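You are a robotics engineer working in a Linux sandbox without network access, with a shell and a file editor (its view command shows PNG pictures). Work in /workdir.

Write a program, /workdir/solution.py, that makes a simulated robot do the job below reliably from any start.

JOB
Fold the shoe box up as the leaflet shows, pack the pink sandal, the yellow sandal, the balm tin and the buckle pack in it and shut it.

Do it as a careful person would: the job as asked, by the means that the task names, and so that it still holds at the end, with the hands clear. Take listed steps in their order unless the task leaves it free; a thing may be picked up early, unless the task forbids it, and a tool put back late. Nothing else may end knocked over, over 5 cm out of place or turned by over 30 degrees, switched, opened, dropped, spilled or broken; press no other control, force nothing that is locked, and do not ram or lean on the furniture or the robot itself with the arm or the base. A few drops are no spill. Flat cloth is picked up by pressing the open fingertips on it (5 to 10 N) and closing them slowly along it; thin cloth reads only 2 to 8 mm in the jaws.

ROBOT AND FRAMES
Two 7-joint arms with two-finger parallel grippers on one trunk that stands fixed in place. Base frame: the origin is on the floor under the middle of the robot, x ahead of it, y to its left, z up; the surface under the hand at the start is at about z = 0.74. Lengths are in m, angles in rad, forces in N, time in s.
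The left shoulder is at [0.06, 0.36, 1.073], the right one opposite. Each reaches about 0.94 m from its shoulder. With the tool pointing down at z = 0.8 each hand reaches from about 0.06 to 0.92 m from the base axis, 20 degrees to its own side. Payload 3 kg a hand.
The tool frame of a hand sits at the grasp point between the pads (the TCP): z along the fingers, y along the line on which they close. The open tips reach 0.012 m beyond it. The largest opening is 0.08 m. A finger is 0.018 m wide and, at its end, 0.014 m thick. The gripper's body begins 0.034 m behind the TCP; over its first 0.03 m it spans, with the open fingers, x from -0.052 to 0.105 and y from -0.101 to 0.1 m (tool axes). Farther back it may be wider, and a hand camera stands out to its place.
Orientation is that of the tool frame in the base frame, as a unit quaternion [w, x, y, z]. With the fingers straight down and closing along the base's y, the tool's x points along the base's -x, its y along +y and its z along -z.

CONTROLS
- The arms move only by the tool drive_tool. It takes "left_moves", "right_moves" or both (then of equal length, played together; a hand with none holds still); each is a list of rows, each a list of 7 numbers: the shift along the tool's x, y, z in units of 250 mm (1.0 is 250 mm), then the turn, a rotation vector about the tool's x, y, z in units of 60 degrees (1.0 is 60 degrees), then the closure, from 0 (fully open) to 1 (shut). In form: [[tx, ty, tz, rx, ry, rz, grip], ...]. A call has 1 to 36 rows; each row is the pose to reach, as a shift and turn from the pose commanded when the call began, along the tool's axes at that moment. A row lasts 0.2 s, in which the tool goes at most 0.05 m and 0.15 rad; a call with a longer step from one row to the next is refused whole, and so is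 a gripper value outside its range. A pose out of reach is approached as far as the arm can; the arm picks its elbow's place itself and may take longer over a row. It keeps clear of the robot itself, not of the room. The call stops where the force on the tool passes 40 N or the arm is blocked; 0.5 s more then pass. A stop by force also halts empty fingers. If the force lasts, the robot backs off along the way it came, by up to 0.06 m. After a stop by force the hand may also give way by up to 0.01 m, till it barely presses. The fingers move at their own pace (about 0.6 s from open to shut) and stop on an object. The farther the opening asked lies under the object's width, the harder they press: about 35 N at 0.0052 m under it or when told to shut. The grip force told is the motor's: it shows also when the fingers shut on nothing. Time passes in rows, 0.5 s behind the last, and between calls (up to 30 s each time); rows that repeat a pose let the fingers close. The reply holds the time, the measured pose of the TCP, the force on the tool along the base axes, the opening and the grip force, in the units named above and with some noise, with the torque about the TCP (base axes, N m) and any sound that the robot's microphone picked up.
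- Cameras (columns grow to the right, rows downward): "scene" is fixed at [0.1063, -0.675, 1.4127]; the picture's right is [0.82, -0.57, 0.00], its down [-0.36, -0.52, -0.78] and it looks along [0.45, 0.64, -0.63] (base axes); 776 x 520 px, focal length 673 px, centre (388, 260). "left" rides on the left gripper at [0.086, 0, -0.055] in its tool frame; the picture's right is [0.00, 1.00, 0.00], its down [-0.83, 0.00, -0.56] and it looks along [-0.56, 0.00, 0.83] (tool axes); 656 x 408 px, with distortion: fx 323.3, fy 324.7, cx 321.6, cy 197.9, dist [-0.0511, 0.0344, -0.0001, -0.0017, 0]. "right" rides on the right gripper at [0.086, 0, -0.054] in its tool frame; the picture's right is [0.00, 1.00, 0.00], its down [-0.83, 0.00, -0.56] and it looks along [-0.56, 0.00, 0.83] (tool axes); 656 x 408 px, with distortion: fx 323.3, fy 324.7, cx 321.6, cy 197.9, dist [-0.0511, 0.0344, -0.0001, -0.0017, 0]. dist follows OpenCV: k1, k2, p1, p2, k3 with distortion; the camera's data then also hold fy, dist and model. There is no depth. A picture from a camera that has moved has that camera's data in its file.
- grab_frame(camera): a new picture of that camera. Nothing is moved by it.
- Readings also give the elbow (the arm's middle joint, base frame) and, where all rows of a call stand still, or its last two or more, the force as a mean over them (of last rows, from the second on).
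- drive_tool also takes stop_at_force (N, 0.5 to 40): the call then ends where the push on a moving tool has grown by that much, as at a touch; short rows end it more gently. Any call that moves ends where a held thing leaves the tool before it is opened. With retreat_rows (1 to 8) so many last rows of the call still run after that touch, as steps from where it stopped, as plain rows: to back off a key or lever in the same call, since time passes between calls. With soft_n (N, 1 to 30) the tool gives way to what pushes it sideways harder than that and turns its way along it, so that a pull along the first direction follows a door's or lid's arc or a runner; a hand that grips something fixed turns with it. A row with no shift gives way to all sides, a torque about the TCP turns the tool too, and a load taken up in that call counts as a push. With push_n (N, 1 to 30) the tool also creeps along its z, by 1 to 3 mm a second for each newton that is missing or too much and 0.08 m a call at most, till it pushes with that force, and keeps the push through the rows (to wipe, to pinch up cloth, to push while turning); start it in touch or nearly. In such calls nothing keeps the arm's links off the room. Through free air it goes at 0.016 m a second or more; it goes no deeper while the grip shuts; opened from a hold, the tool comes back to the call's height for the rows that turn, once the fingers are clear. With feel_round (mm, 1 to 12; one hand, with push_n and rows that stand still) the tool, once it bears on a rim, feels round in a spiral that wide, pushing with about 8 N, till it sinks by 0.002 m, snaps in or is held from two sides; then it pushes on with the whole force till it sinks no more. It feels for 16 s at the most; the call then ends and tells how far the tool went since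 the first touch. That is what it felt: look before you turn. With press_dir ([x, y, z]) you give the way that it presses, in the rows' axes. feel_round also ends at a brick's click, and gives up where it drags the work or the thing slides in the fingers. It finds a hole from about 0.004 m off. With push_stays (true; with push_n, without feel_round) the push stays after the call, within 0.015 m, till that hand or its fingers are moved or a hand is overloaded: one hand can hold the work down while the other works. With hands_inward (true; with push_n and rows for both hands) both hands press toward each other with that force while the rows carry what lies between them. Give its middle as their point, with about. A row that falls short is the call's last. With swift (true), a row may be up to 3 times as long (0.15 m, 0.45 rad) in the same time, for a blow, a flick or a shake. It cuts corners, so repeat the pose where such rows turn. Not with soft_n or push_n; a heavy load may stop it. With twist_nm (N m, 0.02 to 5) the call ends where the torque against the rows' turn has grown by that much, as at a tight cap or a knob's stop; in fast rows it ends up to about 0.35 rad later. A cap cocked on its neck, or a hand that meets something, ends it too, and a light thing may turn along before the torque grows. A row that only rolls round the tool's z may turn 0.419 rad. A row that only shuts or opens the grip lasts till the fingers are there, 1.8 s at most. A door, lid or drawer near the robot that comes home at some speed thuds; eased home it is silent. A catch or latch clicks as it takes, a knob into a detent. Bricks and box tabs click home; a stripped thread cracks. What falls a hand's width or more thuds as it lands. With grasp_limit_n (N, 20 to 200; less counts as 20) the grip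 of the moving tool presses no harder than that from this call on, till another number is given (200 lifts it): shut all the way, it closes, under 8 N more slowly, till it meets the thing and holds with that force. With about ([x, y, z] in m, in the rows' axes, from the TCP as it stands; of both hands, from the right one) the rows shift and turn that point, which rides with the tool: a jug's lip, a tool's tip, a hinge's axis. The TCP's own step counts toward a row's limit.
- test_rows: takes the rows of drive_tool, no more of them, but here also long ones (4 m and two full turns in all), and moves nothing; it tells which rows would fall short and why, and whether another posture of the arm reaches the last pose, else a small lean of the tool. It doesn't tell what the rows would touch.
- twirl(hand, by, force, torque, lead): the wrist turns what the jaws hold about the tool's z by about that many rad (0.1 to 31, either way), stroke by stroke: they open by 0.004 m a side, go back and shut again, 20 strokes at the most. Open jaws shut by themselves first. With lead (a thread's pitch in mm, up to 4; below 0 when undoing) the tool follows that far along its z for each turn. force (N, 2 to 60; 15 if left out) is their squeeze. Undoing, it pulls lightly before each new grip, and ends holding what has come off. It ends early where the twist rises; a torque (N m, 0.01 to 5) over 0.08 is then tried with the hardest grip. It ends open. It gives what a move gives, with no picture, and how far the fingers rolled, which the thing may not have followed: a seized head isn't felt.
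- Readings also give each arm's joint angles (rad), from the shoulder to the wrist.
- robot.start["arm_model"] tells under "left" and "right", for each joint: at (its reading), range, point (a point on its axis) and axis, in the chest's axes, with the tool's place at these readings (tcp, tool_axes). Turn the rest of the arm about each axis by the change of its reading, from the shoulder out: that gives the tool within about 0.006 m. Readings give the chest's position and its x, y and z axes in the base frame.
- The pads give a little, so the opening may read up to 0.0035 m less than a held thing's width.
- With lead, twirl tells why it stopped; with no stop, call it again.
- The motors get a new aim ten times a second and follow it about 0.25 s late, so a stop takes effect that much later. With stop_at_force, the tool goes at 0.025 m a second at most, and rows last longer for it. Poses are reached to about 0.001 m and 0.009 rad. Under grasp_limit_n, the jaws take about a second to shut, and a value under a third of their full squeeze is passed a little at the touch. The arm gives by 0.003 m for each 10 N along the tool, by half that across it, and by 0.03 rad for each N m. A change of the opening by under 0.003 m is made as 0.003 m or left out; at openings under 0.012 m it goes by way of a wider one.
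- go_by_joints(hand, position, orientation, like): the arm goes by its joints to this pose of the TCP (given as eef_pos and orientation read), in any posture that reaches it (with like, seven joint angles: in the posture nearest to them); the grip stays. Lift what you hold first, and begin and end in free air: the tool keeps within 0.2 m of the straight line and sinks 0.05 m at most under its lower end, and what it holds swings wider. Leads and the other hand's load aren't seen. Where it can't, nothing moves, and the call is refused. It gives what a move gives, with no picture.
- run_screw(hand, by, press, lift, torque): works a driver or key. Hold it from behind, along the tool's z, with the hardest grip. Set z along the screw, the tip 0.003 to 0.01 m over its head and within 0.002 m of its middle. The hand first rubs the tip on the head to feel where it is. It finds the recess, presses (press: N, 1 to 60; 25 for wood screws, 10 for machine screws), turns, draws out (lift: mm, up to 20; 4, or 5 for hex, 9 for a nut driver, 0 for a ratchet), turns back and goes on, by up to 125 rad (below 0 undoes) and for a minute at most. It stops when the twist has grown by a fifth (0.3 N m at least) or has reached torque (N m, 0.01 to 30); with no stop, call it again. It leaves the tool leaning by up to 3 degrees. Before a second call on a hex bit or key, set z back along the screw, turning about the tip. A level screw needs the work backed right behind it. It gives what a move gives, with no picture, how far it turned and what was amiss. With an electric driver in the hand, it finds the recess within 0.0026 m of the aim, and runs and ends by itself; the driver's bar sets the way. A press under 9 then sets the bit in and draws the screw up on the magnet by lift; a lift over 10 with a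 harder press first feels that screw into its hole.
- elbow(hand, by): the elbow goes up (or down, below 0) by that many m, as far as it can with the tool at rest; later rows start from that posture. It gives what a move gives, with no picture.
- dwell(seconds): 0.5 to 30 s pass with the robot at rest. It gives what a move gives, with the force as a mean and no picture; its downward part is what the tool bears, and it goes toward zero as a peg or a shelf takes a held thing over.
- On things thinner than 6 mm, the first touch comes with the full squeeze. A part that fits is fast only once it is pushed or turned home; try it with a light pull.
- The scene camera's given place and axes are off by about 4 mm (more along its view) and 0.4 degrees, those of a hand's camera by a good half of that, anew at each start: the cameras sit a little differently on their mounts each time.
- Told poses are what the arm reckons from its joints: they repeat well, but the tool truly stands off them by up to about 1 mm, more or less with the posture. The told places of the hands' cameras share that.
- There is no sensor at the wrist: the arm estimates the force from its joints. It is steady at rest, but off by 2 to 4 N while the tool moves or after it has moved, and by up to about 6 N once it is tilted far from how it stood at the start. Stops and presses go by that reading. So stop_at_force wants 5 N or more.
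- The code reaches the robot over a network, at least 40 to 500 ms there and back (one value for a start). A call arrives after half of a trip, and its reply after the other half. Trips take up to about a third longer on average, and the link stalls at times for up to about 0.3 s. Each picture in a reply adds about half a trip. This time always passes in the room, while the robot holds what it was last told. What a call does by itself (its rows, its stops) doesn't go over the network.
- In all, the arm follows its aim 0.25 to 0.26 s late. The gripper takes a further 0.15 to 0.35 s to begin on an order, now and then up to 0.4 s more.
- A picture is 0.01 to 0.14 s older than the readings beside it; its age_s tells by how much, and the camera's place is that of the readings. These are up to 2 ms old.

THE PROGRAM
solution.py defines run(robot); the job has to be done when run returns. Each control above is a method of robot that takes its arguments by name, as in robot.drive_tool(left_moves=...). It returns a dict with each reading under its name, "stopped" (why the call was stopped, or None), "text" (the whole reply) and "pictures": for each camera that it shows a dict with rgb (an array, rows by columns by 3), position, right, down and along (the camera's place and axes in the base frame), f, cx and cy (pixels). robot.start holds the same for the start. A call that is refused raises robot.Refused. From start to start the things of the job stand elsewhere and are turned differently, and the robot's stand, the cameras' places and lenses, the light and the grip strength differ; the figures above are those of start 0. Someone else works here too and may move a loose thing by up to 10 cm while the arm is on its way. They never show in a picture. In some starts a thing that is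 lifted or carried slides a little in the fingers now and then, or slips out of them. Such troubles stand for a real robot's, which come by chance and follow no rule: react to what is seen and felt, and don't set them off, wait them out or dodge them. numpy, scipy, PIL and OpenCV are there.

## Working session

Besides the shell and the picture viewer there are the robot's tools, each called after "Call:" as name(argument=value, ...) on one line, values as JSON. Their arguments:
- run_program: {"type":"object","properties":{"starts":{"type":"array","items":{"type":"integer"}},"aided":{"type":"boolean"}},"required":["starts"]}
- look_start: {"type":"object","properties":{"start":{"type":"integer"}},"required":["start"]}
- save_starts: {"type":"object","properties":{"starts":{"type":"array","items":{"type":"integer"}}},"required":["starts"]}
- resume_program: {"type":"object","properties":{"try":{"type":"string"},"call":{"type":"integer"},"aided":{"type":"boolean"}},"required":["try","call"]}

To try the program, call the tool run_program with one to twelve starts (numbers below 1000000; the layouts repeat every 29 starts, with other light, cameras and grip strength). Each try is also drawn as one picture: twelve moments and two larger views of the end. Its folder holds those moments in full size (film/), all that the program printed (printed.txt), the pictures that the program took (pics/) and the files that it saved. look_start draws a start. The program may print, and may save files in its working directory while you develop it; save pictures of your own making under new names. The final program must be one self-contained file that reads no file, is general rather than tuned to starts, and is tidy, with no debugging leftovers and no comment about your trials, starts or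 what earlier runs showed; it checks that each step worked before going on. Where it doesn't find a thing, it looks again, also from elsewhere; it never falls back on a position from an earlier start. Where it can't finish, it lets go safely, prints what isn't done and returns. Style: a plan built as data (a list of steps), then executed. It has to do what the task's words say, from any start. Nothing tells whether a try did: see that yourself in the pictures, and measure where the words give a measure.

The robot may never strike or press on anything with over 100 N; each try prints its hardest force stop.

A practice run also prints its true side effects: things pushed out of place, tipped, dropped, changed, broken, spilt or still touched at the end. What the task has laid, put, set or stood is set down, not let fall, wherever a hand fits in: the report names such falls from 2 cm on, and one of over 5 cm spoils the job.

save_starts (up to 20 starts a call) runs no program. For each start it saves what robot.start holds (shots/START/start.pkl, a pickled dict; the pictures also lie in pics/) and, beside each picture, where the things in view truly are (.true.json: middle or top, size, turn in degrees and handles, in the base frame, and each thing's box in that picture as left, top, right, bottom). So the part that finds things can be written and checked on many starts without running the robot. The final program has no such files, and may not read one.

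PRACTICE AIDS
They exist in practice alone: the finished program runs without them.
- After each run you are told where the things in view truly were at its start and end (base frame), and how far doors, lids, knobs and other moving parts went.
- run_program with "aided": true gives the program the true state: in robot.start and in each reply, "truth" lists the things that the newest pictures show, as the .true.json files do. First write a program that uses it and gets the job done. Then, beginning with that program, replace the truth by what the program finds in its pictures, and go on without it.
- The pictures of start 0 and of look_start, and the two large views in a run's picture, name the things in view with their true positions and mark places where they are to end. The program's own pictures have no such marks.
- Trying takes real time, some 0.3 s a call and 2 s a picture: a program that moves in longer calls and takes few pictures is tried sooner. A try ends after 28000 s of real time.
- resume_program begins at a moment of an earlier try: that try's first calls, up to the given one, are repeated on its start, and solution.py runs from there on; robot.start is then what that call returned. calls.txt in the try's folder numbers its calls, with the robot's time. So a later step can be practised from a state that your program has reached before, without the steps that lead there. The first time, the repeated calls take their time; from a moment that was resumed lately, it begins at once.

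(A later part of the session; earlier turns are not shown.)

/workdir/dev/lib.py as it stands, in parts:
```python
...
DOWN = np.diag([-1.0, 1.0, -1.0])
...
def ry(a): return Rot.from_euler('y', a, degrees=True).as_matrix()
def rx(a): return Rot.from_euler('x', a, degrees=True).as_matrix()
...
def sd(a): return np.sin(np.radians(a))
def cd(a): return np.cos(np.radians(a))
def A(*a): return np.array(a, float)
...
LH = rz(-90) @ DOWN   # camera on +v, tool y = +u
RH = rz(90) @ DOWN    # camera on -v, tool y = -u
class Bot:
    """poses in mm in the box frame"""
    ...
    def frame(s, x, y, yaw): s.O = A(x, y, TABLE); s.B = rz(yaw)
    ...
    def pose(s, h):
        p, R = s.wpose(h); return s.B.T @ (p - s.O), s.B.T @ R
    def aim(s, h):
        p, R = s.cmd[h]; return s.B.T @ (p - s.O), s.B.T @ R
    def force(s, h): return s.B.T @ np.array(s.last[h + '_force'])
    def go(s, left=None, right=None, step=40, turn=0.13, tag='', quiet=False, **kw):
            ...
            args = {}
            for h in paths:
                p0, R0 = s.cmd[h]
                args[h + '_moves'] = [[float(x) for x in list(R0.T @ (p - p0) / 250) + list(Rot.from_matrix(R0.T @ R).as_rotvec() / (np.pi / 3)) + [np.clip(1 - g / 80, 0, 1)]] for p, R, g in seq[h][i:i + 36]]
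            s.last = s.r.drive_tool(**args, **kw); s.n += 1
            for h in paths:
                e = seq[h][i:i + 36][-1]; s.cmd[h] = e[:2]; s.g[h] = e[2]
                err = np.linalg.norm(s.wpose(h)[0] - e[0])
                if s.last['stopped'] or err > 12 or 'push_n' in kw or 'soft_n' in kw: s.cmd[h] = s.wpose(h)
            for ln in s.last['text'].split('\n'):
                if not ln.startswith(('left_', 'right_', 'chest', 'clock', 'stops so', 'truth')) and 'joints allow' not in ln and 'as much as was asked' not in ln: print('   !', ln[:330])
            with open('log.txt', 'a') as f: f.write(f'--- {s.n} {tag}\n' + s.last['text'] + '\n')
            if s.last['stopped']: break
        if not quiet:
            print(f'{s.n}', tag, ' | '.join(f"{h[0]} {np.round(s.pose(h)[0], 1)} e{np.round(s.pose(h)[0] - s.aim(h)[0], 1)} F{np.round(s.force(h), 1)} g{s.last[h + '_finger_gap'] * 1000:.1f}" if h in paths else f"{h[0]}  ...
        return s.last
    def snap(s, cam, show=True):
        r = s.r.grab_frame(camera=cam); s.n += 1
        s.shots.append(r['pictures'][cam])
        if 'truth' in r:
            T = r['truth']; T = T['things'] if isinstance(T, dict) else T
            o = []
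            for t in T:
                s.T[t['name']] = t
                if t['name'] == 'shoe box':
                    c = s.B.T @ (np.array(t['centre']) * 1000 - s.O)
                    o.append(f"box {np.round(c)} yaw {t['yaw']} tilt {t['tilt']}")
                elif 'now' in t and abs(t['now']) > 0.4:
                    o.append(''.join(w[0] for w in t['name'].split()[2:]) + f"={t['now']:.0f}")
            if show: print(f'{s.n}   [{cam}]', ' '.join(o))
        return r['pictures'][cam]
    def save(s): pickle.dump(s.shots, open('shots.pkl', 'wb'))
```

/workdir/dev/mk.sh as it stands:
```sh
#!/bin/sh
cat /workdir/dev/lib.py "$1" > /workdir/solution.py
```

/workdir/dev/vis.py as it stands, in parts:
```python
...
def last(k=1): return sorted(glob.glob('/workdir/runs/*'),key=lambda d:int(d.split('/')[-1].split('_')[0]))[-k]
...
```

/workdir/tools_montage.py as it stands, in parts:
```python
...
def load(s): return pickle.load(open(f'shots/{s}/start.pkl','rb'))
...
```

```bash
cd /workdir; ls runs/002_start1 runs/002_start1/pics runs/004_start0 runs/004_start0/pics runs/005_start6/pics; tail -n 40 runs/019_start6/log.txt | cut -c1-400 | head -n 5; grep -n -A22 "8 load" runs/019_start6/log.txt | cut -c1-300; python3 -c "
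import pickle
s=pickle.load(open('shots/0/start.pkl','rb'))
print(s.keys()); print(s['arm_model'])"
```

```text
runs/002_start1:
pics

runs/002_start1/pics:
000_left.json
000_left.png
000_right.json
000_right.png
000_scene.json
000_scene.png

runs/004_start0:
calls.txt
film
film.png
pics
printed.txt
shots.pkl
solution.py

runs/004_start0/pics:
000_left.json
000_left.png
000_right.json
000_right.png
000_scene.json
000_scene.png
003_left.json
003_left.png
006_left.json
006_left.png
008_left.json
008_left.png
010_left.json
010_left.png
012_left.json
012_left.png
015_left.json
015_left.png
017_left.json
017_left.png
021_left.json
021_left.png
023_left.json
023_left.png
026_left.json
026_left.png
030_left.json
030_left.png
033_left.json
033_left.png
037_left.json
037_left.png
041_left.json
041_left.png

runs/005_start6/pics:
000_left.json
000_left.png
000_right.json
000_right.png
000_scene.json
000_scene.png
004_right.json
004_right.png
006_right.json
006_right.png
009_right.json
009_right.png
011_right.json
011_right.png
left_joint angles: [0.168, 0.14, 0.332, 2.637, -0.119, 0.382, 0.588]
left_elbow: [0.1749, 0.3128, 1.3749]
left hand out of reach, approached as far as the arm can: row 2 (row 2: the arm would meet the other arm; short by 0.011 m and 0.0 rad)
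right_eef_pos: [0.4763, 0.0445, 0.757]
right_orientation: [0.077, -0.696, 0.71, 0.072]
159:--- 8 load
160-clock: 14.9
161-left_eef_pos: [0.3547, 0.148, 0.7526]
162-left_orientation: [-0.009, 0.009, 1.0, 0.0]
163-left_force: [-0.1, 0.1, -1.3]
164-left_mean force: [-3.28, 1.34, 5.07]
165-left_moment: [0.05, -0.22, -0.15]
166-left_finger_gap: 0.0009
167-left_gripper_force: 0.1
168-left_joint angles: [0.452, 0.351, 0.079, 2.756, -0.354, 0.054, 0.862]
169-left_elbow: [0.2239, 0.2732, 1.3408]
170-right_eef_pos: [0.5661, 0.044, 0.7576]
171-right_orientation: [0.076, -0.696, 0.71, 0.071]
172-right_force: [0.1, 3.3, -0.6]
173-right_mean force: [-3.9, -4.44, 22.94]
174-right_moment: [-0.38, 0.01, 0.02]
175-right_finger_gap: 0.0
176-right_gripper_force: 17.2
177-right_joint angles: [0.41, 0.773, 0.248, 1.887, -0.01, 0.374, -0.963]
178-right_elbow: [0.307, -0.2309, 1.2431]
179-left joints allow a turn about the tool's z of: [5.236, -2.269]
180-chest position: [0.0001, -0.0002, 1.0729]
181-chest axes: [[1.0, 0.0, -0.0001], [0.0, 1.0, 0.0], [0.0001, 0.0, 1.0]]
dict_keys(['stopped', 'text', 'clock', 'left_eef_pos', 'left_orientation', 'left_force', 'left_moment', 'left_finger_gap', 'left_gripper_force', 'left_joint angles', 'left_elbow', 'right_eef_pos', 'right_orientation', 'right_force', 'right_moment', 'right_finger_gap', 'right_gripper_force', 'right_joint angles', 'right_elbow', 'chest position', 'chest axes', 'pictures', 'arm_model'])
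{'left': {'at': [0.07819, -0.28606, 0.11292, 2.46214, 0.03927, 0.96482, 0.16336], 'range': [[-2.86234, 2.86234], [-1.72788, 1.72788], [-2.86234, 2.86234], [0.10472, 3.03687], [-2.86234, 2.86234], [-0.57596, 3.12414], [-3.64774, 2.07694]], 'point': [[0.06, 0.36, 0.0], [0.06, 0.36, 0.0], [-0.0289, 0.367, 0.3032], [0.0488, 0.3516, 0.3263], [0.4058, 0.289, 0.1751], [0.4058, 0.289, 0.1751], [0.4926, 0.2746, 0.068]], 'axis': [[0.0, 0.0, -1.0], [0.0782, 0.9969, 0.0], [0.2813, -0.0221, -0.9594], [0.1854, 0.9821, 0.0318], [-0.8105, 0.1346, 0.5701], [0.1635, 0.9865, -0.0004], [0.0007, 0.0003, 1.0]], 'slides': [False, False, False, False, False, False, False], 'tcp': [0.4925, 0.2746, -0.032], 'tool_axes': [[-1.0, 0.0009, 0.0007], [0.0009, 1.0, -0.0003], [-0.0007, -0.0003, -1.0]]}, 'right': {'at': [0.24784, 0.26704, 0.09529, 1.89054, -0.03019, 0.98489, 0.35727], 'range': [[-2.86234, 2.86234], [-1.72788, 1.72788], [-2.86234, 2.86234], [0.10472, 3.03687], [-2.86234, 2.86234], [-0.57596, 3.12414], [-3.64774, 2.07694]], 'point': [[0.06, -0.36, 0.0], [0.06, -0.36, 0.0], [0.1408, -0.3395, 0.3048], [0.2157, -0.3125, 0.2831], [0.5592, -0.1872, 0.1397], [0.5592, -0.1872, 0.1397], [0.6417, -0.1565, 0.0327]], 'axis': [[0.0, 0.0, 1.0], [-0.2453, 0.9695, 0.0], [0.2558, 0.0647, 0.9646], [-0.3332, 0.9425, 0.0251], [0.7811, 0.2909, -0.5526], [-0.349, 0.9371, -0.0001], [0.0005, 0.0001, -1.0]], 'slides': [False, False, False, False, False, False, False], 'tcp': [0.6418, -0.1565, -0.0673], 'tool_axes': [[-1.0, 0.0008, -0.0005], [0.0008, 1.0, 0.0001], [0.0005, 0.0001, -1.0]]}}
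```

```bash
cd /workdir; cat tmp/top.py; python3 tmp/top.py 3 8 11 12 9 16; cat runs/019_start6/calls.txt | head -12 | cut -c1-200
```

```text
import sys; sys.path.insert(0,'/workdir/dev')
from vis import *
ims=[]
for s in [int(a) for a in sys.argv[1:]]:
    p=pickle.load(open(f'/workdir/shots/{s}/start.pkl','rb'))['pictures']['scene']
    sc=0.45
    X,Y=np.meshgrid(np.arange(1100,150,-1/sc),np.arange(650,-750,-1/sc),indexing='ij')
    u,v=project(p,np.stack([X,Y,0*X+740],-1)/1000)
    im=bright(cv2.remap(p['rgb'],u.astype('f4'),v.astype('f4'),cv2.INTER_LINEAR)[:,:,::-1]).copy()
    for x in range(200,1100,100): cv2.putText(im,f'-{x}',(0,int((1100-x)*sc)+4),0,0.4,(0,255,255))
    for y in range(-700,650,100): cv2.putText(im,f'|{y}',(int((650-y)*sc)-2,12),0,0.35,(0,255,255))
    cv2.putText(im,str(s),(40,50),0,1,(0,0,255),2)
    ims.append(im)
cv2.imwrite('/workdir/tmp/a.png',grid(ims,3))
1 3.0 s drive_tool
2 5.6 s drive_tool
3 7.4 s drive_tool
4 9.8 s drive_tool
5 11.4 s drive_tool
6 12.6 s drive_tool
7 13.6 s drive_tool
8 14.9 s drive_tool
9 16.7 s drive_tool
10 16.8 s grab_frame
11 18.7 s drive_tool
12 18.8 s grab_frame
```

View /workdir/tmp/a.png

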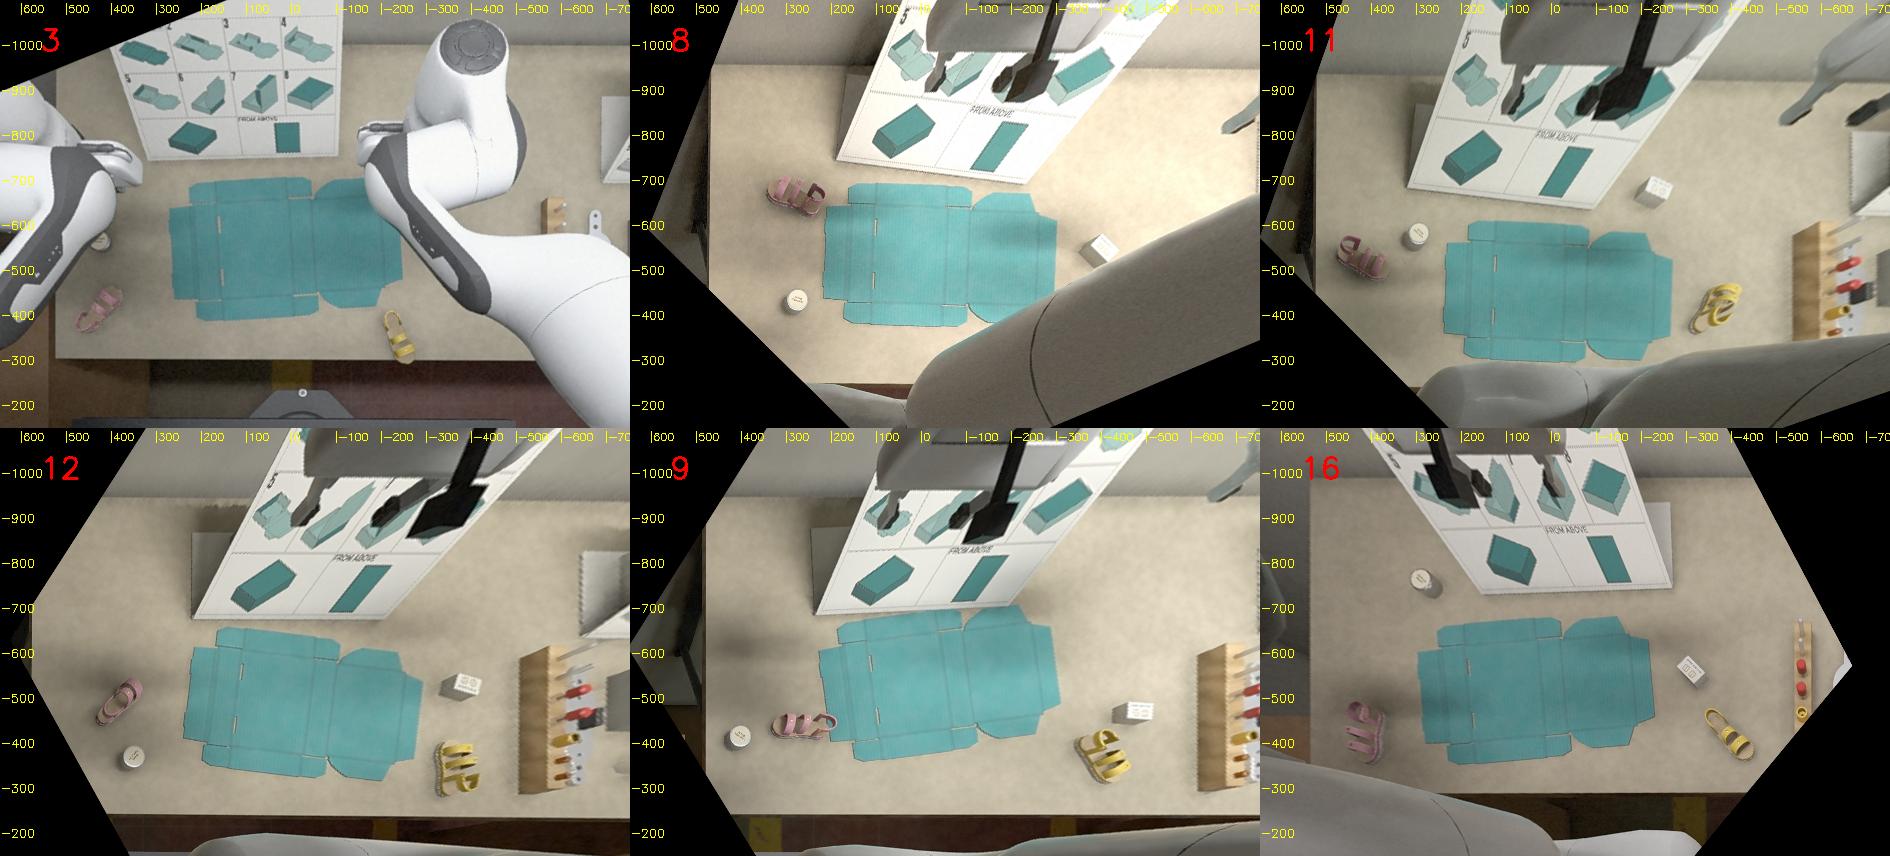

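```bash
cd /workdir; python3 - <<'E'
s=open('dev/lib.py').read()
s=s.replace("if s.last['stopped'] or err > 12 or","if s.last['stopped'] or 'out of reach' in s.last['text'] or")
s=s.replace("            if s.last['stopped']: break","            if s.last['stopped'] or 'out of reach' in s.last['text']: break")
s=s.replace("""f"={t['now']:.0f}")""","""f"={t['now']:g}")""")
s+='''    def here(s):
        T = s.r.start['truth']; T = T['things'] if isinstance(T, dict) else T
        t = [t for t in T if t['name'] == 'shoe box'][0]
        s.frame(t['centre'][0] * 1000, t['centre'][1] * 1000, t['yaw'] - 180)
'''
open('dev/lib.py','w').write(s)
E
cat > dev/e9.py <<'E'
def run(robot):
    b = Bot(robot); b.here()
    Rr = rx(14) @ RH
    b.go(left=(A(60, 200, 200), LH, 80), right=(A(-45, -200, 200), RH, 0), quiet=True)
    s = 1
    h = A(-s * 45, -42, 0)
    b.go(right=[(h + A(0, 0, z), Rr, 0) for z in (100, 35, 22, 19)], quiet=True)
    b.go(right=[b.aim('right')] * 6, push_n=25, push_stays=True, tag='press')
    R = ry(s * 3) @ LH; pt = A(0, 40 * s, 12)
    T = lambda r, z: (A(s * (106.5 + r), 58, z) - R @ pt, R, 80)
    b.go(left=[T(55, 90), T(55, 15), T(55, 6), T(55, 4), T(55, 2.5)], quiet=True)
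    b.go(left=[T(55, 2.5)] * 5, push_n=4, tag='touch')
    z0 = (b.pose('left')[0] + R @ pt)[2]
    print('z0', z0)
    b.go(left=[T(55, z0 + 2), T(55, z0 + .6), T(55, z0 + .6)], tag=f'hover')
    b.snap('left')
    for r in (53, 51.5, 50, 49, 48, 47, 46, 45, 44):
        b.go(left=[T(r, z0 + .6)] * 3, quiet=True)
        print(r, (b.pose('left')[0] + R @ pt - A(s * 106.5, 0, 0)).round(1), (b.B.T @ b.last['left_mean force']).round(1), b.pose('right')[0].round(1), b.force('right').round(1), b.last['left_finger_gap'])
        b.snap('left', show=r in (50, 47, 44))
        if b.last['stopped']: break
    b.save()
E
dev/mk.sh dev/e9.py
```

```text
(no output)
```

Call:
run_program(starts=[16], aided=true)

```text
start 16: the program ran to its end; ended at 26 s after 25 calls; force stops 0; side effects: bx box is still touched; bx box left side is still touched; picture: runs/020_start16/film.png
truly, at the start (base frame, m): shoe box middle [0.522, 0.097, 0.741], turned -175.0 degrees; pink sandal middle [0.419, 0.385, 0.76], turned 167.0 degrees; shoe box inside top [0.522, 0.096, 0.743], turned -175.0 degrees; yellow sandal middle [0.414, -0.405, 0.76], turned -136.0 degrees; balm tin middle [0.75, 0.258, 0.75], turned -134.0 degrees; buckle pack middle [0.554, -0.323, 0.751], turned -135.0 degrees; shoe box inner wall middle [0.509, 0.258, 0.741], turned to -0.0 degrees (shut 90.0, open 0.0); shoe box wall top middle [0.511, 0.231, 0.741], turned to -0.0 degrees (shut 90.0, open 0.0); shoe box front wall middle [0.513, 0.203, 0.741], turned to -0.0 degrees (shut 90.0, open 0.0); shoe box lid flap middle [0.548, -0.206, 0.741], turned to 0.0 degrees (shut 90.0, open 0.0); shoe box right front ear middle [0.383, 0.193, 0.741], turned to -0.0 degrees (shut 90.0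, open 0.0); shoe box lid middle [0.54, -0.109, 0.741], turned to 0.0 degrees (shut 90.0, open 0.0); shoe box left front ear middle [0.644, 0.215, 0.741], turned to -0.0 degrees (shut 90.0, open 0.0); shoe box left lid wing middle [0.66, -0.102, 0.741], turned to 0.0 degrees (shut 90.0, open 0.0); shoe box right side middle [0.392, 0.086, 0.741], turned to 0.0 degrees (shut 90.0, open 0.0); shoe box right lid wing middle [0.42, -0.123, 0.741], turned to 0.0 degrees (shut 90.0, open 0.0)
truly, at the end (base frame, m): shoe box middle [0.523, 0.101, 0.741], turned -175.0 degrees; shoe box inside top [0.523, 0.099, 0.743], turned -175.0 degrees; yellow sandal middle [0.414, -0.405, 0.76], turned -136.0 degrees; buckle pack middle [0.554, -0.323, 0.751], turned -135.0 degrees; shoe box left front ear middle [0.643, 0.22, 0.742], turned to 0.0 degrees (shut 90.0, open 0.0); shoe box left side middle [0.653, 0.113, 0.742], turned to 0.0 degrees (shut 90.0, open 0.0); shoe box back wall middle [0.533, -0.005, 0.741], turned to 0.0 degrees (shut 90.0, open 0.0); shoe box right side middle [0.392, 0.089, 0.742], turned to 0.0 degrees (shut 90.0, open 0.0); shoe box right back ear middle [0.402, -0.017, 0.742], turned to 0.0 degrees (shut 90.0, open 0.0); shoe box front wall middle [0.513, 0.207, 0.742], turned to 0.0 degrees (shut 90.0, open 0.0); shoe box wall top middle [0.51, 0.234, 0.742], turned to 0.0 degrees (shut 90.0, open 0.0); shoe box inner wall middle [0.508, 0.262, 0.742], turned to -0.0 degrees (shut 90.0, open 0.0); shoe box left back ear middle [0.663, 0.008, 0.742], turned to 0.0 degrees (shut 90.0, open 0.0); shoe box lid middle [0.542, -0.106, 0.742], turned to -0.0 degrees (shut 90.0, open 0.0); shoe box right front ear middle [0.382, 0.196, 0.742], turned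 to 0.0 degrees (shut 90.0, open 0.0); shoe box right lid wing middle [0.422, -0.12, 0.742], turned to 0.0 degrees (shut 90.0, open 0.0)
truly, parts that move: shoe box inner wall turns from 90 (shut) to 0 (open) degrees: -0 at the start, -0 to -0 on the way, -0 at the end; shoe box wall top turns from 90 (shut) to 0 (open) degrees: -0 at the start, -0 to -0 on the way, 0 at the end; shoe box front wall turns from 90 (shut) to 0 (open) degrees: -0 at the start, -0 to -0 on the way, 0 at the end; shoe box lid flap turns from 90 (shut) to 0 (open) degrees: 0 at the start, 0 to 0 on the way, 0 at the end; shoe box right front ear turns from 90 (shut) to 0 (open) degrees: -0 at the start, -0 to -0 on the way, 0 at the end; shoe box lid turns from 90 (shut) to 0 (open) degrees: 0 at the start, 0 to 0 on the way, -0 at the end; shoe box left front ear turns from 90 (shut) to 0 (open) degrees: -0 at the start, -0 to -0 on the way, 0 at the end; shoe box left lid wing turns from 90 (shut) to 0 (open) degrees: 0 at the start, 0 to 0 on the way, 0 at the end
3 press l z200.0 F[-2.   1.  -1.3] | r [-42.9 -39.5  16.4] e[0. 0. 0.] F[-4.9 -7.6 22.8] g0.0
5 touch l [121.4  57.8  14.3] e[0. 0. 0.] F[-3.1  2.4  4.2] g79.5 | r z16.4 F[-4.  -6.9 24.2]
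z0 0.22300733322731858
6 hover l [122.   58.1  14.4] e[-0.2  0.1 -0.5] F[-4.5  1.5  4.9] g79.5 | r z16.4 F[-3.8 -6.7 24.4]
7   [left] box [2. 3. 1.] yaw -175.0 tilt 0
53 [54.5 58.   0.4] [1.2 1.8 3.6] [-42.6 -39.   16.4] [-4.1 -6.7 24.6] 0.0799
51.5 [53.3 58.2  0.5] [2.3 1.6 2.8] [-42.5 -39.   16.4] [-3.9 -6.5 24.5] 0.0799
50 [51.8 58.4  0.3] [2.  0.6 2.1] [-42.4 -39.1  16.4] [-3.8 -6.3 24.5] 0.0799
13   [left] box [2. 3. 1.] yaw -175.0 tilt 0
49 [51.  58.5  0.4] [3.6 0.6 2.2] [-42.4 -39.   16.4] [-3.7 -6.2 24.5] 0.0799
48 [50.9 58.6  0.4] [5.6 0.1 1.5] [-42.4 -39.   16.4] [-3.8 -6.1 24.6] 0.0799
47 [50.7 58.8  0.4] [7.2 1.1 1.2] [-42.4 -38.8  16.4] [-4.  -6.1 24.7] 0.0799
19   [left] box [2. 3. 1.] yaw -175.0 tilt 0
46 [50.1 59.7  0.6] [8.  0.8 0.7] [-42.6 -38.6  16.4] [-4.8 -6.2 24.7] 0.0799
45 [49.9 59.8  0.5] [9.2 1.7 0.4] [-42.7 -38.6  16.4] [-6.9 -7.  25.4] 0.0799
44 [48.9 60.6  0.4] [10.9  2.8  0. ] [-43.2 -38.2  16.4] [-7.4 -6.9 25.6] 0.0799
25   [left] box [1. 4. 1.] yaw -175.0 tilt 0
```

```bash
cd /workdir; cat > dev/e10.py <<'E'
def run(robot):
    b = Bot(robot); b.frame(522, 97, 5)
    s = 1
    R = ry(s * 3) @ LH; pt = A(0, 40 * s, 12)
    T = lambda r, z: (A(s * (106.5 + r), 58, z) - R @ pt, R, 80)
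    p, Rm = T(44, 0.8)[:2]
    b.cmd['left'] = (b.O + b.B @ p, b.B @ R)
    for ths in ([6, 12, 20], [30, 40], [50, 60]):
        b.go(left=[T(50 * cd(a) - 6, .8 + 50 * sd(a)) for a in ths], quiet=True)
        print(ths, (b.pose('left')[0] + R @ pt - A(s * 106.5, 0, 0)).round(1), b.force('left').round(1), b.pose('right')[0].round(1), b.force('right').round(1), b.last['left_finger_gap'])
        b.snap('left')
    b.save()
E
dev/mk.sh dev/e10.py
```

```text
(no output)
```

Call:
resume_program(try="020_start16", call=24, aided=true)

```text
start 16: the program ran to its end; ended at 29 s after 6 calls; force stops 0; side effects: bx box is still touched; picture: runs/021_start16/film.png
truly, at the start (base frame, m): shoe box middle [0.522, 0.097, 0.741], turned -175.0 degrees; pink sandal middle [0.419, 0.385, 0.76], turned 167.0 degrees; shoe box inside top [0.522, 0.096, 0.743], turned -175.0 degrees; yellow sandal middle [0.414, -0.405, 0.76], turned -136.0 degrees; balm tin middle [0.75, 0.258, 0.75], turned -134.0 degrees; buckle pack middle [0.554, -0.323, 0.751], turned -135.0 degrees; shoe box inner wall middle [0.509, 0.258, 0.741], turned to -0.0 degrees (shut 90.0, open 0.0); shoe box wall top middle [0.511, 0.231, 0.741], turned to -0.0 degrees (shut 90.0, open 0.0); shoe box front wall middle [0.513, 0.203, 0.741], turned to -0.0 degrees (shut 90.0, open 0.0); shoe box lid flap middle [0.548, -0.206, 0.741], turned to 0.0 degrees (shut 90.0, open 0.0); shoe box right front ear middle [0.383, 0.193, 0.741], turned to -0.0 degrees (shut 90.0, open 0.0); shoe box lid middle [0.54, -0.109, 0.741], turned to 0.0 degrees (shut 90.0, open 0.0); shoe box left front ear middle [0.644, 0.215, 0.741], turned to -0.0 degrees (shut 90.0, open 0.0); shoe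 box left lid wing middle [0.66, -0.102, 0.741], turned to 0.0 degrees (shut 90.0, open 0.0); shoe box right side middle [0.392, 0.086, 0.741], turned to 0.0 degrees (shut 90.0, open 0.0); shoe box right lid wing middle [0.42, -0.123, 0.741], turned to 0.0 degrees (shut 90.0, open 0.0)
truly, at the end (base frame, m): shoe box middle [0.522, 0.101, 0.741], turned -174.0 degrees; shoe box inside top [0.523, 0.099, 0.743], turned -174.0 degrees; yellow sandal middle [0.414, -0.405, 0.76], turned -136.0 degrees; balm tin middle [0.75, 0.258, 0.75], turned -134.0 degrees; buckle pack middle [0.554, -0.323, 0.751], turned -135.0 degrees; shoe box back wall middle [0.533, -0.005, 0.741], turned to 0.0 degrees (shut 90.0, open 0.0); shoe box left side middle [0.652, 0.114, 0.746], turned to 11.5 degrees (shut 90.0, open 0.0); shoe box left front ear middle [0.642, 0.221, 0.746], turned to 0.0 degrees (shut 90.0, open 0.0); shoe box right side middle [0.392, 0.088, 0.742], turned to 0.0 degrees (shut 90.0, open 0.0); shoe box right back ear middle [0.402, -0.017, 0.742], turned to 0.0 degrees (shut 90.0, open 0.0); shoe box front wall middle [0.512, 0.207, 0.742], turned to 0.0 degrees (shut 90.0, open 0.0); shoe box wall top middle [0.509, 0.235, 0.742], turned to -0.0 degrees (shut 90.0, open 0.0); shoe box inner wall middle [0.507, 0.262, 0.742], turned to -0.0 degrees (shut 90.0, open 0.0); shoe box left back ear middle [0.663, 0.009, 0.746], turned to 0.0 degrees (shut 90.0, open 0.0); shoe box lid middle [0.542, -0.105, 0.742], turned to -0.0 degrees (shut 90.0, open 0.0); shoe box right front ear middle [0.382, 0.195, 0.742], turned to 0.0 degrees (shut 90.0, open 0.0)
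truly, parts that move: shoe box inner wall turns from 90 (shut) to 0 (open) degrees: -0 at the start, -0 to -0 on the way, -0 at the end; shoe box wall top turns from 90 (shut) to 0 (open) degrees: -0 at the start, -0 to -0 on the way, -0 at the end; shoe box front wall turns from 90 (shut) to 0 (open) degrees: -0 at the start, -0 to -0 on the way, 0 at the end; shoe box lid flap turns from 90 (shut) to 0 (open) degrees: 0 at the start, 0 to 0 on the way, 0 at the end; shoe box right front ear turns from 90 (shut) to 0 (open) degrees: -0 at the start, -0 to -0 on the way, 0 at the end; shoe box lid turns from 90 (shut) to 0 (open) degrees: 0 at the start, 0 to 0 on the way, -0 at the end; shoe box left front ear turns from 90 (shut) to 0 (open) degrees: -0 at the start, -0 to -0 on the way, 0 at the end; shoe box left lid wing turns from 90 (shut) to 0 (open) degrees: 0 at the start, 0 to 0 on the way, 0 at the end
[6, 12, 20] [45.7 61.6 16.6] [11.3  4.7 -1.8] [-43.3 -38.2  16.4] [-7.2 -5.8 23.4] 0.0799
2   [left] box [0. 4. 1.] yaw -174.0 tilt 0 ls=19.7
[30, 40] [32.1 58.6 30.1] [0.8 0.9 0.4] [-43.3 -38.2  16.4] [-7.3 -5.3 23.4] 0.0799
4   [left] box [0. 4. 1.] yaw -174.0 tilt 0 ls=11.5
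[50, 60] [19.1 58.3 42.1] [ 0.2  1.  -0.8] [-43.2 -38.1  16.4] [-6.3 -5.3 22.6] 0.0799
6   [left] box [0. 4. 1.] yaw -174.0 tilt 0 ls=11.5
```

```bash
cd /workdir
cat > dev/prim.py <<'E'
Z = A(0, 0, 1)
class Fold:
    """a crease: e points from it to the panel's free edge, d is its distance from the box's middle, L the panel's width"""
    def __init__(s, hand, R0, e, d, w, L):
        s.hand, s.R0, s.e, s.d, s.w, s.L = hand, R0, A(*e, 0), d, w, L
        s.t = np.cross(Z, s.e); s.sy = np.sign(s.e @ R0[:, 1])
    def pose(s, r, z, tilt=3, g=80):
        R = Rot.from_rotvec(s.t * np.radians(tilt)).as_matrix() @ s.R0
        return s.e * (s.d + r) + np.abs(s.t) * s.w + Z * z - R @ A(0, s.sy * g / 2, 12), R, g
    def tip(s, b):
        p, R = b.pose(s.hand); q = p + R @ A(0, s.sy * b.last[s.hand + '_finger_gap'] * 500, 12)
        return A(q @ s.e - s.d, q[2])
    def face(s, rho, th): return rho * cd(th) + 1.5 * sd(th), 1.5 + rho * sd(th) - 1.5 * cd(th)

def mv(b, hand, path, **kw): return b.go(**{hand: path}, **kw)

def hold(b, hand, u, v, R, g=70, n=25):
    h = A(u, v, 0); p, R0 = b.aim(hand)
    mv(b, hand, [(A(p[0], p[1], max(p[2], 90)), R0), (h + 90 * Z, R, g)] + [(h + z * Z, R, g) for z in (35, 22, 19, 18)], quiet=True)
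    mv(b, hand, [b.aim(hand)] * 6, push_n=n, push_stays=True, tag='hold')

def lift(b, f, depth=6, to=20):
    P = f.pose; L = f.L
    mv(b, f.hand, [P(L + 7, z) for z in (90, 15, 6, 4, 2.5)], quiet=True)
    mv(b, f.hand, [P(L + 7, 2.5)] * 5, push_n=4, quiet=True)
    z0 = f.tip(b)[1]
    mv(b, f.hand, [P(L + 7, z0 + 2), P(L + 4, z0 + .6), P(L, z0 + .6), P(L - depth / 2, z0 + .6), P(L - depth, z0 + .6), P(L - depth, z0 + .6)], quiet=True)
    print('  loaded', f.tip(b).round(1), 'z0 %.1f' % z0, b.force(f.hand).round(1))
    mv(b, f.hand, [P(L * cd(a) - depth, z0 + .6 + L * sd(a)) for a in np.array([.3, .6, 1]) * to], quiet=True)
    print('  lifted', f.tip(b).round(1), b.force(f.hand).round(1))
    mv(b, f.hand, [P(L + 7, L * sd(to)), P(L + 7, 8)], quiet=True)
    b.snap(f.hand)
    return z0

def arc(f, a0, a1, ov, squeeze=4, tilt=3, g=80, da=8):
    """the pad's poses that take the panel from a0 to a1, its end ov under the panel's edge"""
    out = []
    for a in np.linspace(a0, a1, int(abs(a1 - a0) / da) + 2):
        if a < 90 - tilt:
            r, z = f.face(f.L, a)
            out.append(f.pose(r - ov * sd(tilt) - squeeze * np.clip((60 - a) / 40, 0, 1), z - ov, tilt, g))
        else: out.append(f.pose(*f.face(f.L - ov, a), tilt, g))
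    return out

def ear(b, hand, R0, su, sv, rho, to, wait, side=80):
    """su, sv: the corner"""
    zt = 24; uh = 106.5 + (zt + 8) / np.tan(np.radians(side))
    def P(a, back=0):
        r = rho if a <= 90 else rho - 14
        du = -r * sd(a) + (1.5 + back) * cd(a) - (0 if a <= 90 else 14); dv = r * cd(a) + (1.5 + back) * sd(a) + 9
        return A(su * (uh + du - 40), sv * (78.5 + dv), zt + 12), R0, 80
    s = P(0, 12)
    mv(b, hand, [(s[0] + 60 * Z, R0, 80), s] + [P(a) for a in np.linspace(0, to, 15)], tag='ear')
    b.r.dwell(seconds=wait); b.snap(hand)
    e = [P(a) for a in np.linspace(to, 70, 6)]
    mv(b, hand, e + [(e[-1][0] + 60 * Z, R0, 80)], quiet=True)
    b.snap(hand)
E
cat > dev/e11.py <<'E'
def run(robot):
    b = Bot(robot); b.here()
    b.go(left=(A(60, 200, 200), LH, 80), right=(A(0, -200, 200), RH, 70), quiet=True)
    hold(b, 'right', 0, -42, rx(14) @ RH)
    b.snap('left')
    for s in (1, -1):
        f = Fold('left', LH, (s, 0), 106.5, 58, 49.7)
        z0 = lift(b, f)
        mv(b, 'left', [f.pose(57, 4), f.pose(55, 2), f.pose(50, 1.5)] + arc(f, 11, 60, 8), tag='raise')
        b.snap('left')
        mv(b, 'left', [f.pose(45, 36), f.pose(50, 90)], quiet=True)
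    hold(b, 'right', 0, -195, rx(8) @ RH)
    for s in (-1, 1):
        f = Fold('left', LH, (s, 0), 106.5, 0, 49.7)
        mv(b, 'left', [f.pose(52, 90), f.pose(52, 18)] + arc(f, 33, 138, 11, squeeze=0), tag='over')
        b.snap('left'); b.r.dwell(seconds=25); b.snap('left')
        mv(b, 'left', arc(f, 138, 65, 11, squeeze=0, da=15) + [f.pose(30, 90)], quiet=True)
        b.snap('left')
    for su in (1, -1): ear(b, 'left', LH, su, 1, 48, 155, 10)
    b.snap('scene')
    b.save()
E
cat > dev/mk.sh <<'E'
#!/bin/sh
cat /workdir/dev/lib.py /workdir/dev/prim.py "$1" > /workdir/solution.py
E
dev/mk.sh dev/e11.py
```

```text
(no output)
```

Call:
run_program(starts=[16], aided=true)

```text
start 16: the program ran to its end; ended at 144 s after 47 calls; force stops 0; side effects: bx box lid is still touched; picture: runs/022_start16/film.png
truly, at the start (base frame, m): shoe box middle [0.522, 0.097, 0.741], turned -175.0 degrees; pink sandal middle [0.419, 0.385, 0.76], turned 167.0 degrees; shoe box inside top [0.522, 0.096, 0.743], turned -175.0 degrees; yellow sandal middle [0.414, -0.405, 0.76], turned -136.0 degrees; balm tin middle [0.75, 0.258, 0.75], turned -134.0 degrees; buckle pack middle [0.554, -0.323, 0.751], turned -135.0 degrees; shoe box inner wall middle [0.509, 0.258, 0.741], turned to -0.0 degrees (shut 90.0, open 0.0); shoe box wall top middle [0.511, 0.231, 0.741], turned to -0.0 degrees (shut 90.0, open 0.0); shoe box front wall middle [0.513, 0.203, 0.741], turned to -0.0 degrees (shut 90.0, open 0.0); shoe box lid flap middle [0.548, -0.206, 0.741], turned to 0.0 degrees (shut 90.0, open 0.0); shoe box right front ear middle [0.383, 0.193, 0.741], turned to -0.0 degrees (shut 90.0, open 0.0); shoe box lid middle [0.54, -0.109,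 0.741], turned to 0.0 degrees (shut 90.0, open 0.0); shoe box left front ear middle [0.644, 0.215, 0.741], turned to -0.0 degrees (shut 90.0, open 0.0); shoe box left lid wing middle [0.66, -0.102, 0.741], turned to 0.0 degrees (shut 90.0, open 0.0); shoe box right side middle [0.392, 0.086, 0.741], turned to 0.0 degrees (shut 90.0, open 0.0); shoe box right lid wing middle [0.42, -0.123, 0.741], turned to 0.0 degrees (shut 90.0, open 0.0)
truly, at the end (base frame, m): shoe box middle [0.524, 0.101, 0.742], turned -175.0 degrees; shoe box inside top [0.524, 0.099, 0.743], turned -175.0 degrees; yellow sandal middle [0.414, -0.405, 0.76], turned -136.0 degrees; buckle pack middle [0.554, -0.323, 0.751], turned -135.0 degrees; shoe box lid middle [0.542, -0.106, 0.741], turned to 0.0 degrees (shut 90.0, open 0.0); shoe box back wall middle [0.533, -0.005, 0.741], turned to -0.0 degrees (shut 90.0, open 0.0); shoe box front wall middle [0.515, 0.207, 0.742], turned to 0.0 degrees (shut 90.0, open 0.0); shoe box wall top middle [0.513, 0.234, 0.742], turned to -0.0 degrees (shut 90.0, open 0.0); shoe box lid flap middle [0.55, -0.202, 0.741], turned to 0.0 degrees (shut 90.0, open 0.0); shoe box inner wall middle [0.51, 0.262, 0.742], turned to -0.0 degrees (shut 90.0, open 0.0); shoe box right lid wing middle [0.421, -0.119, 0.742], turned to 0.1 degrees (shut 90.0, open 0.0); shoe box left lid wing middle [0.662, -0.099, 0.742], turned to 0.1 degrees (shut 90.0, open 0.0); shoe box left front ear middle [0.602, 0.185, 0.773], turned to 91.3 degrees (shut 90.0, open 0.0); shoe box right front ear middle [0.384, 0.197, 0.742], turned to 0.0 degrees (shut 90.0, open 0.0); shoe box left back ear middle [0.646, 0.005, 0.765], turned to -0.7 degrees (shut 90.0, open 0.0);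 shoe box right back ear middle [0.402, -0.016, 0.742], turned to 0.1 degrees (shut 90.0, open 0.0)
truly, parts that move: shoe box inner wall turns from 90 (shut) to 0 (open) degrees: -0 at the start, -0 to -0 on the way, -0 at the end; shoe box wall top turns from 90 (shut) to 0 (open) degrees: -0 at the start, -0 to -0 on the way, -0 at the end; shoe box front wall turns from 90 (shut) to 0 (open) degrees: -0 at the start, -0 to -0 on the way, 0 at the end; shoe box lid flap turns from 90 (shut) to 0 (open) degrees: 0 at the start, 0 to 0 on the way, 0 at the end; shoe box right front ear turns from 90 (shut) to 0 (open) degrees: -0 at the start, -0 to -0 on the way, 0 at the end; shoe box lid turns from 90 (shut) to 0 (open) degrees: 0 at the start, 0 to 0 on the way, 0 at the end; shoe box left front ear turns from 90 (shut) to 0 (open) degrees: -0 at the start, -0.7 to 153.7 on the way, 91.3 at the end; shoe box left lid wing turns from 90 (shut) to 0 (open) degrees: 0 at the start, 0 to 0.1 on the way, 0.1 at the end
3 hold l z200.3 F[-1.2  2.1 -0.7] | r [  1.7 -40.8  16.4] e[0. 0. 0.] F[-7.6 -6.6 24.2] g70.3
4   [left] box [1. 1. 1.] yaw -175.0 tilt 0
  loaded [47.7  2. ] z0 0.4 [11.3  3.7 -1.4]
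  lifted [44.5 18.2] [10.5  4.2 -1.4]
10   [left] box [0. 2. 1.] yaw -175.0 tilt 0 ls=4.3
11 raise l [95.5 58.9 50.4] e[2.6 0.9 0.5] F[6.3 2.  2. ] g79.9 | r z16.3 F[-6.8 -3.1 23.8]
12   [left] box [-1.  3.  1.] yaw -174.0 tilt 0 ls=53.7
  loaded [47.6  0.6] z0 0.9 [-10.2   2.3   4.8]
  lifted [40.6 17.4] [-0.7  0.3 -1.7]
19   [left] box [3. 4. 1.] yaw -175.0 tilt 0 ls=23.5
20 raise l [-92.9  58.1  49.1] e[ 0.   0.1 -0.8] F[-0.9  0.5 -3. ] g79.9 | r z16.2 F[-2.4 -1.  25.2]
21   [left] box [3. 4. 1.] yaw -175.0 tilt 0 ls=23.5
24 hold l z102.7 F[ 0.8  0.3 -1.1] | r [   0.  -193.8   15.9] e[0. 0. 0.] F[-8.8 -3.3 23.5] g69.0
25 over l [-39.5   0.7  41.8] e[-0.1  0.7 -0.8] F[-0.2 -0.3  0.3] g79.9 | r z15.9 F[-9.6 -3.5 25.6]
26   [left] box [2. 3. 2.] yaw -175.0 tilt 0
27   [left] box [2. 4. 2.] yaw -175.0 tilt 0
29   [left] box [2. 4. 2.] yaw -175.0 tilt 0
30 over l [41.6  1.5 44.8] e[2.2 1.5 2.2] F[1.5 4.4 2.9] g79.9 | r z15.9 F[-8.8 -3.1 23.6]
31   [left] box [2. 4. 1.] yaw -175.0 tilt 0 ls=134.2
32   [left] box [2. 4. 1.] yaw -175.0 tilt 0 ls=134.8 lbe=-0.7 lfe=-0.7
34   [left] box [2. 4. 2.] yaw -175.0 tilt 0 ls=80.2 lbe=-0.7 lfe=-0.7
35 ear l [42.5 58.7 35.6] e[ 0.1  1.4 -0.4] F[ 0.2  3.3 -0.7] g79.9 | r z15.9 F[-7.  -1.5 24.1]
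36   [left] box [2. 4. 2.] yaw -175.0 tilt 0 lfe=153.6 ls=73.7
38   [left] box [2. 4. 2.] yaw -175.0 tilt 0 lfe=91.3 lbe=-0.7
39 ear l [-42.7  57.4  34.7] e[-0.2  0.1 -1.3] F[ 0.1  0.4 -1.2] g79.9 | r z15.9 F[-6.9 -1.6 24.2]
40   [left] box [2. 4. 2.] yaw -175.0 tilt 0
42   [left] box [2. 4. 2.] yaw -175.0 tilt 0 lfe=91.3
43   [scene] box [2. 4. 2.] yaw -175.0 tilt 0 lfe=91.3 lbe=-0.7
```

```bash
cd /workdir; grep -A3 -- "--- 5 " runs/022_start16/log.txt | head -3; grep -v "^left_\|^right_\|^chest\|^clock\|^---\|joints allow" runs/022_start16/log.txt | sort | uniq -c | sort -rn | head -5 | cut -c1-250
python3 - <<'E'
s=open('dev/prim.py').read()
a=s.index('def lift'); c=s.index('def arc')
s=s[:a]+'''def lift(b, f, depth=10, to=20, z=-.5):
    P = f.pose; L = f.L
    mv(b, f.hand, [P(L + 6, h) for h in (90, 15, 6, 3, 1.5)] + [P(L + 4, z + 1), P(L + 1, z), P(L - depth / 3, z), P(L - depth / 1.5, z)] + [P(L - depth, z)] * 2, quiet=True)
    t = f'  loaded {f.tip(b).round(1)} {b.force(f.hand).round(1)}'
    mv(b, f.hand, [P(L * cd(a) - depth, 1 + L * sd(a)) for a in np.array([.25, .6, 1]) * to], quiet=True)
    print(t, 'lifted', f.tip(b).round(1), b.force(f.hand).round(1))
    mv(b, f.hand, [P(L * cd(to) - depth / 2, 1 + L * sd(to)), P(L + 6, 3 + L * sd(to))], quiet=True)
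    b.snap(f.hand)

'''+s[c:]
open('dev/prim.py','w').write(s)
E
cat > dev/e12.py <<'E'
def run(robot):
    b = Bot(robot); b.here()
    b.go(left=(A(60, 200, 200), LH, 80), right=(A(0, -200, 200), RH, 70), quiet=True)
    hold(b, 'right', 0, -42, rx(14) @ RH)
    for s in (-1, 1):
        f = Fold('left', LH, (s, 0), 106.5, 58, 49.7)
        lift(b, f)
        mv(b, 'left', f.pose(55, 90), quiet=True)
    f = Fold('left', DOWN, (0, 1), 81.5, 0, 106)
    mv(b, 'left', (A(0, 200, 110), LH), quiet=True)
    lift(b, f, depth=7, to=20)
    mv(b, 'left', f.pose(115, 120), quiet=True)
    b.go(right=(A(0, -60, 100), RH), quiet=True)
    b.go(left=(A(0, 100, 150), LH), right=(A(0, -300, 100), RH), quiet=True)
    hold(b, 'left', 0, -145, rx(-14) @ LH)
    for s in (-1, 1):
        f = Fold('right', RH, (s, 0), 102, -245, 42)
        lift(b, f)
        mv(b, 'right', f.pose(55, 90), quiet=True)
    mv(b, 'right', (A(0, -330, 110), RH), quiet=True)
    f = Fold('right', DOWN, (0, -1), 283.7, 0, 41.3)
    lift(b, f, depth=8)
    b.snap('scene')
    b.save()
E
dev/mk.sh dev/e12.py
```

```text
--- 5 
clock: 11.2
left_eef_pos: [0.6399, 0.1651, 0.7573]
```

Call:
run_program(starts=[16], aided=true)

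```text
start 16: the program ran to its end; ended at 70 s after 39 calls; force stops 1, the hardest at 40 N; side effects: bx box lid is still touched; picture: runs/023_start16/film.png
truly, at the start (base frame, m): shoe box middle [0.522, 0.097, 0.741], turned -175.0 degrees; pink sandal middle [0.419, 0.385, 0.76], turned 167.0 degrees; shoe box inside top [0.522, 0.096, 0.743], turned -175.0 degrees; yellow sandal middle [0.414, -0.405, 0.76], turned -136.0 degrees; balm tin middle [0.75, 0.258, 0.75], turned -134.0 degrees; buckle pack middle [0.554, -0.323, 0.751], turned -135.0 degrees; shoe box inner wall middle [0.509, 0.258, 0.741], turned to -0.0 degrees (shut 90.0, open 0.0); shoe box wall top middle [0.511, 0.231, 0.741], turned to -0.0 degrees (shut 90.0, open 0.0); shoe box front wall middle [0.513, 0.203, 0.741], turned to -0.0 degrees (shut 90.0, open 0.0); shoe box lid flap middle [0.548, -0.206, 0.741], turned to 0.0 degrees (shut 90.0, open 0.0); shoe box right front ear middle [0.383, 0.193, 0.741], turned to -0.0 degrees (shut 90.0, open 0.0); shoe box lid middle [0.54, -0.109, 0.741], turned to 0.0 degrees (shut 90.0, open 0.0); shoe box left front ear middle [0.644, 0.215, 0.741], turned to -0.0 degrees (shut 90.0, open 0.0); shoe box left lid wing middle [0.66, -0.102, 0.741], turned to 0.0 degrees (shut 90.0, open 0.0); shoe box right side middle [0.392, 0.086, 0.741], turned to 0.0 degrees (shut 90.0, open 0.0); shoe box right lid wing middle [0.42, -0.123, 0.741], turned to 0.0 degrees (shut 90.0, open 0.0)
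truly, at the end (base frame, m): shoe box middle [0.525, 0.091, 0.742], turned -174.0 degrees; pink sandal middle [0.419, 0.385, 0.76], turned 167.0 degrees; yellow sandal middle [0.414, -0.405, 0.76], turned -136.0 degrees; buckle pack middle [0.554, -0.323, 0.751], turned -135.0 degrees; shoe box lid flap middle [0.556, -0.212, 0.742], turned to -0.0 degrees (shut 90.0, open 0.0); shoe box back wall middle [0.535, -0.015, 0.741], turned to -0.0 degrees (shut 90.0, open 0.0); shoe box lid middle [0.546, -0.115, 0.741], turned to 0.0 degrees (shut 90.0, open 0.0); shoe box right back ear middle [0.405, -0.028, 0.743], turned to 0.4 degrees (shut 90.0, open 0.0); shoe box right lid wing middle [0.426, -0.131, 0.742], turned to 0.1 degrees (shut 90.0, open 0.0); shoe box left back ear middle [0.666, -0.001, 0.742], turned to 0.5 degrees (shut 90.0, open 0.0); shoe box left lid wing middle [0.666, -0.106, 0.743], turned to 5.7 degrees (shut 90.0, open 0.0); shoe box right side middle [0.394, 0.077, 0.743], turned to 3.2 degrees (shut 90.0, open 0.0); shoe box left side middle [0.655, 0.104, 0.742], turned to 1.0 degrees (shut 90.0, open 0.0); shoe box front wall middle [0.514, 0.196, 0.742], turned to 0.1 degrees (shut 90.0, open 0.0); shoe box wall top middle [0.511, 0.224, 0.742], turned to 1.0 degrees (shut 90.0, open 0.0); shoe box left front ear middle [0.644, 0.211, 0.742], turned to -0.0 degrees (shut 90.0, open 0.0)
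truly, parts that move: shoe box inner wall turns from 90 (shut) to 0 (open) degrees: -0 at the start, -0 to 1.2 on the way, 1.2 at the end; shoe box wall top turns from 90 (shut) to 0 (open) degrees: -0 at the start, -0 to 1 on the way, 1 at the end; shoe box front wall turns from 90 (shut) to 0 (open) degrees: -0 at the start, -0 to 0.1 on the way, 0.1 at the end; shoe box lid flap turns from 90 (shut) to 0 (open) degrees: 0 at the start, -0.1 to 0 on the way, -0 at the end; shoe box right front ear turns from 90 (shut) to 0 (open) degrees: -0 at the start, -0 to -0 on the way, 0 at the end; shoe box lid turns from 90 (shut) to 0 (open) degrees: 0 at the start, 0 to 2.8 on the way, 0 at the end; shoe box left front ear turns from 90 (shut) to 0 (open) degrees: -0 at the start, -0 to -0 on the way, -0 at the end; shoe box left lid wing turns from 90 (shut) to 0 (open) degrees: 0 at the start, 0 to 22.9 on the way, 5.7 at the end
3 hold l z200.3 F[-1.7  2.3 -0.8] | r [  1.5 -40.5  16.4] e[0. 0. 0.] F[-7.1 -6.3 23.5] g70.3
  loaded [44.1  0.6] [-11.3   0.8   3.2] lifted [40.5 16.9] [-8.7  2.7 -4.5]
7   [left] box [5. 3. 1.] yaw -176.0 tilt 0 rs=3.2
   ! stopped in row 18 (right hand): the force on the tool passed its limit at 40 N (the readings are from after the stop); the commanded pose is now the measured one
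  loaded [49.6  1.9] [-1.1  1.1 -0.5] lifted [35.4 18.6] [-0.9  1.1 -1.3]
12   [left] box [-2.  1.  1.] yaw -174.0 tilt 0 ls=1 rs=3.2
  loaded [101.    0.6] [0. 7. 5.] lifted [93.  37.3] [-0.5  1.5 -1.9]
18   [left] box [-0. -4.  1.] yaw -174.0 tilt 0 iw=1.2 wt=1 ls=1 rs=3.2 lbe=0.5
23 hold l [   0.5 -147.6   16.2] e[0. 0. 0.] F[-5.1  8.1 24.2] g70.3 | r z98.6 F[-1.  -0.9 -1.5]
  loaded [33.9  0.6] [-13.6  -0.3   8.8] lifted [31.  13.1] [-10.3  -3.2  -2.4]
27   [right] box [ 2. -8.  2.] yaw -173.0 tilt 0 lbe=0.5 rs=3.2 ls=1
  loaded [41.7  2. ] [18.1 -7.3  2.2] lifted [38.3 16.9] [14.3 -8.1  0.9]
32   [right] box [ 1. -9.  2.] yaw -175.0 tilt 0 llw=5.7 lbe=0.5 rs=3.2 ls=1
  loaded [41.7  3.3] [ -0.9 -24.4  14.2] lifted [37.   8.1] [  2.6 -19.   -9.6]
38   [right] box [ 2. -6.  2.] yaw -174.0 tilt 0 lbe=0.5 llw=5.7 rs=3.2 ls=1
39   [scene] box [ 2. -6.  2.] yaw -174.0 tilt 0 lbe=0.5 llw=5.7 rs=3.2 ls=1 wt=1
```

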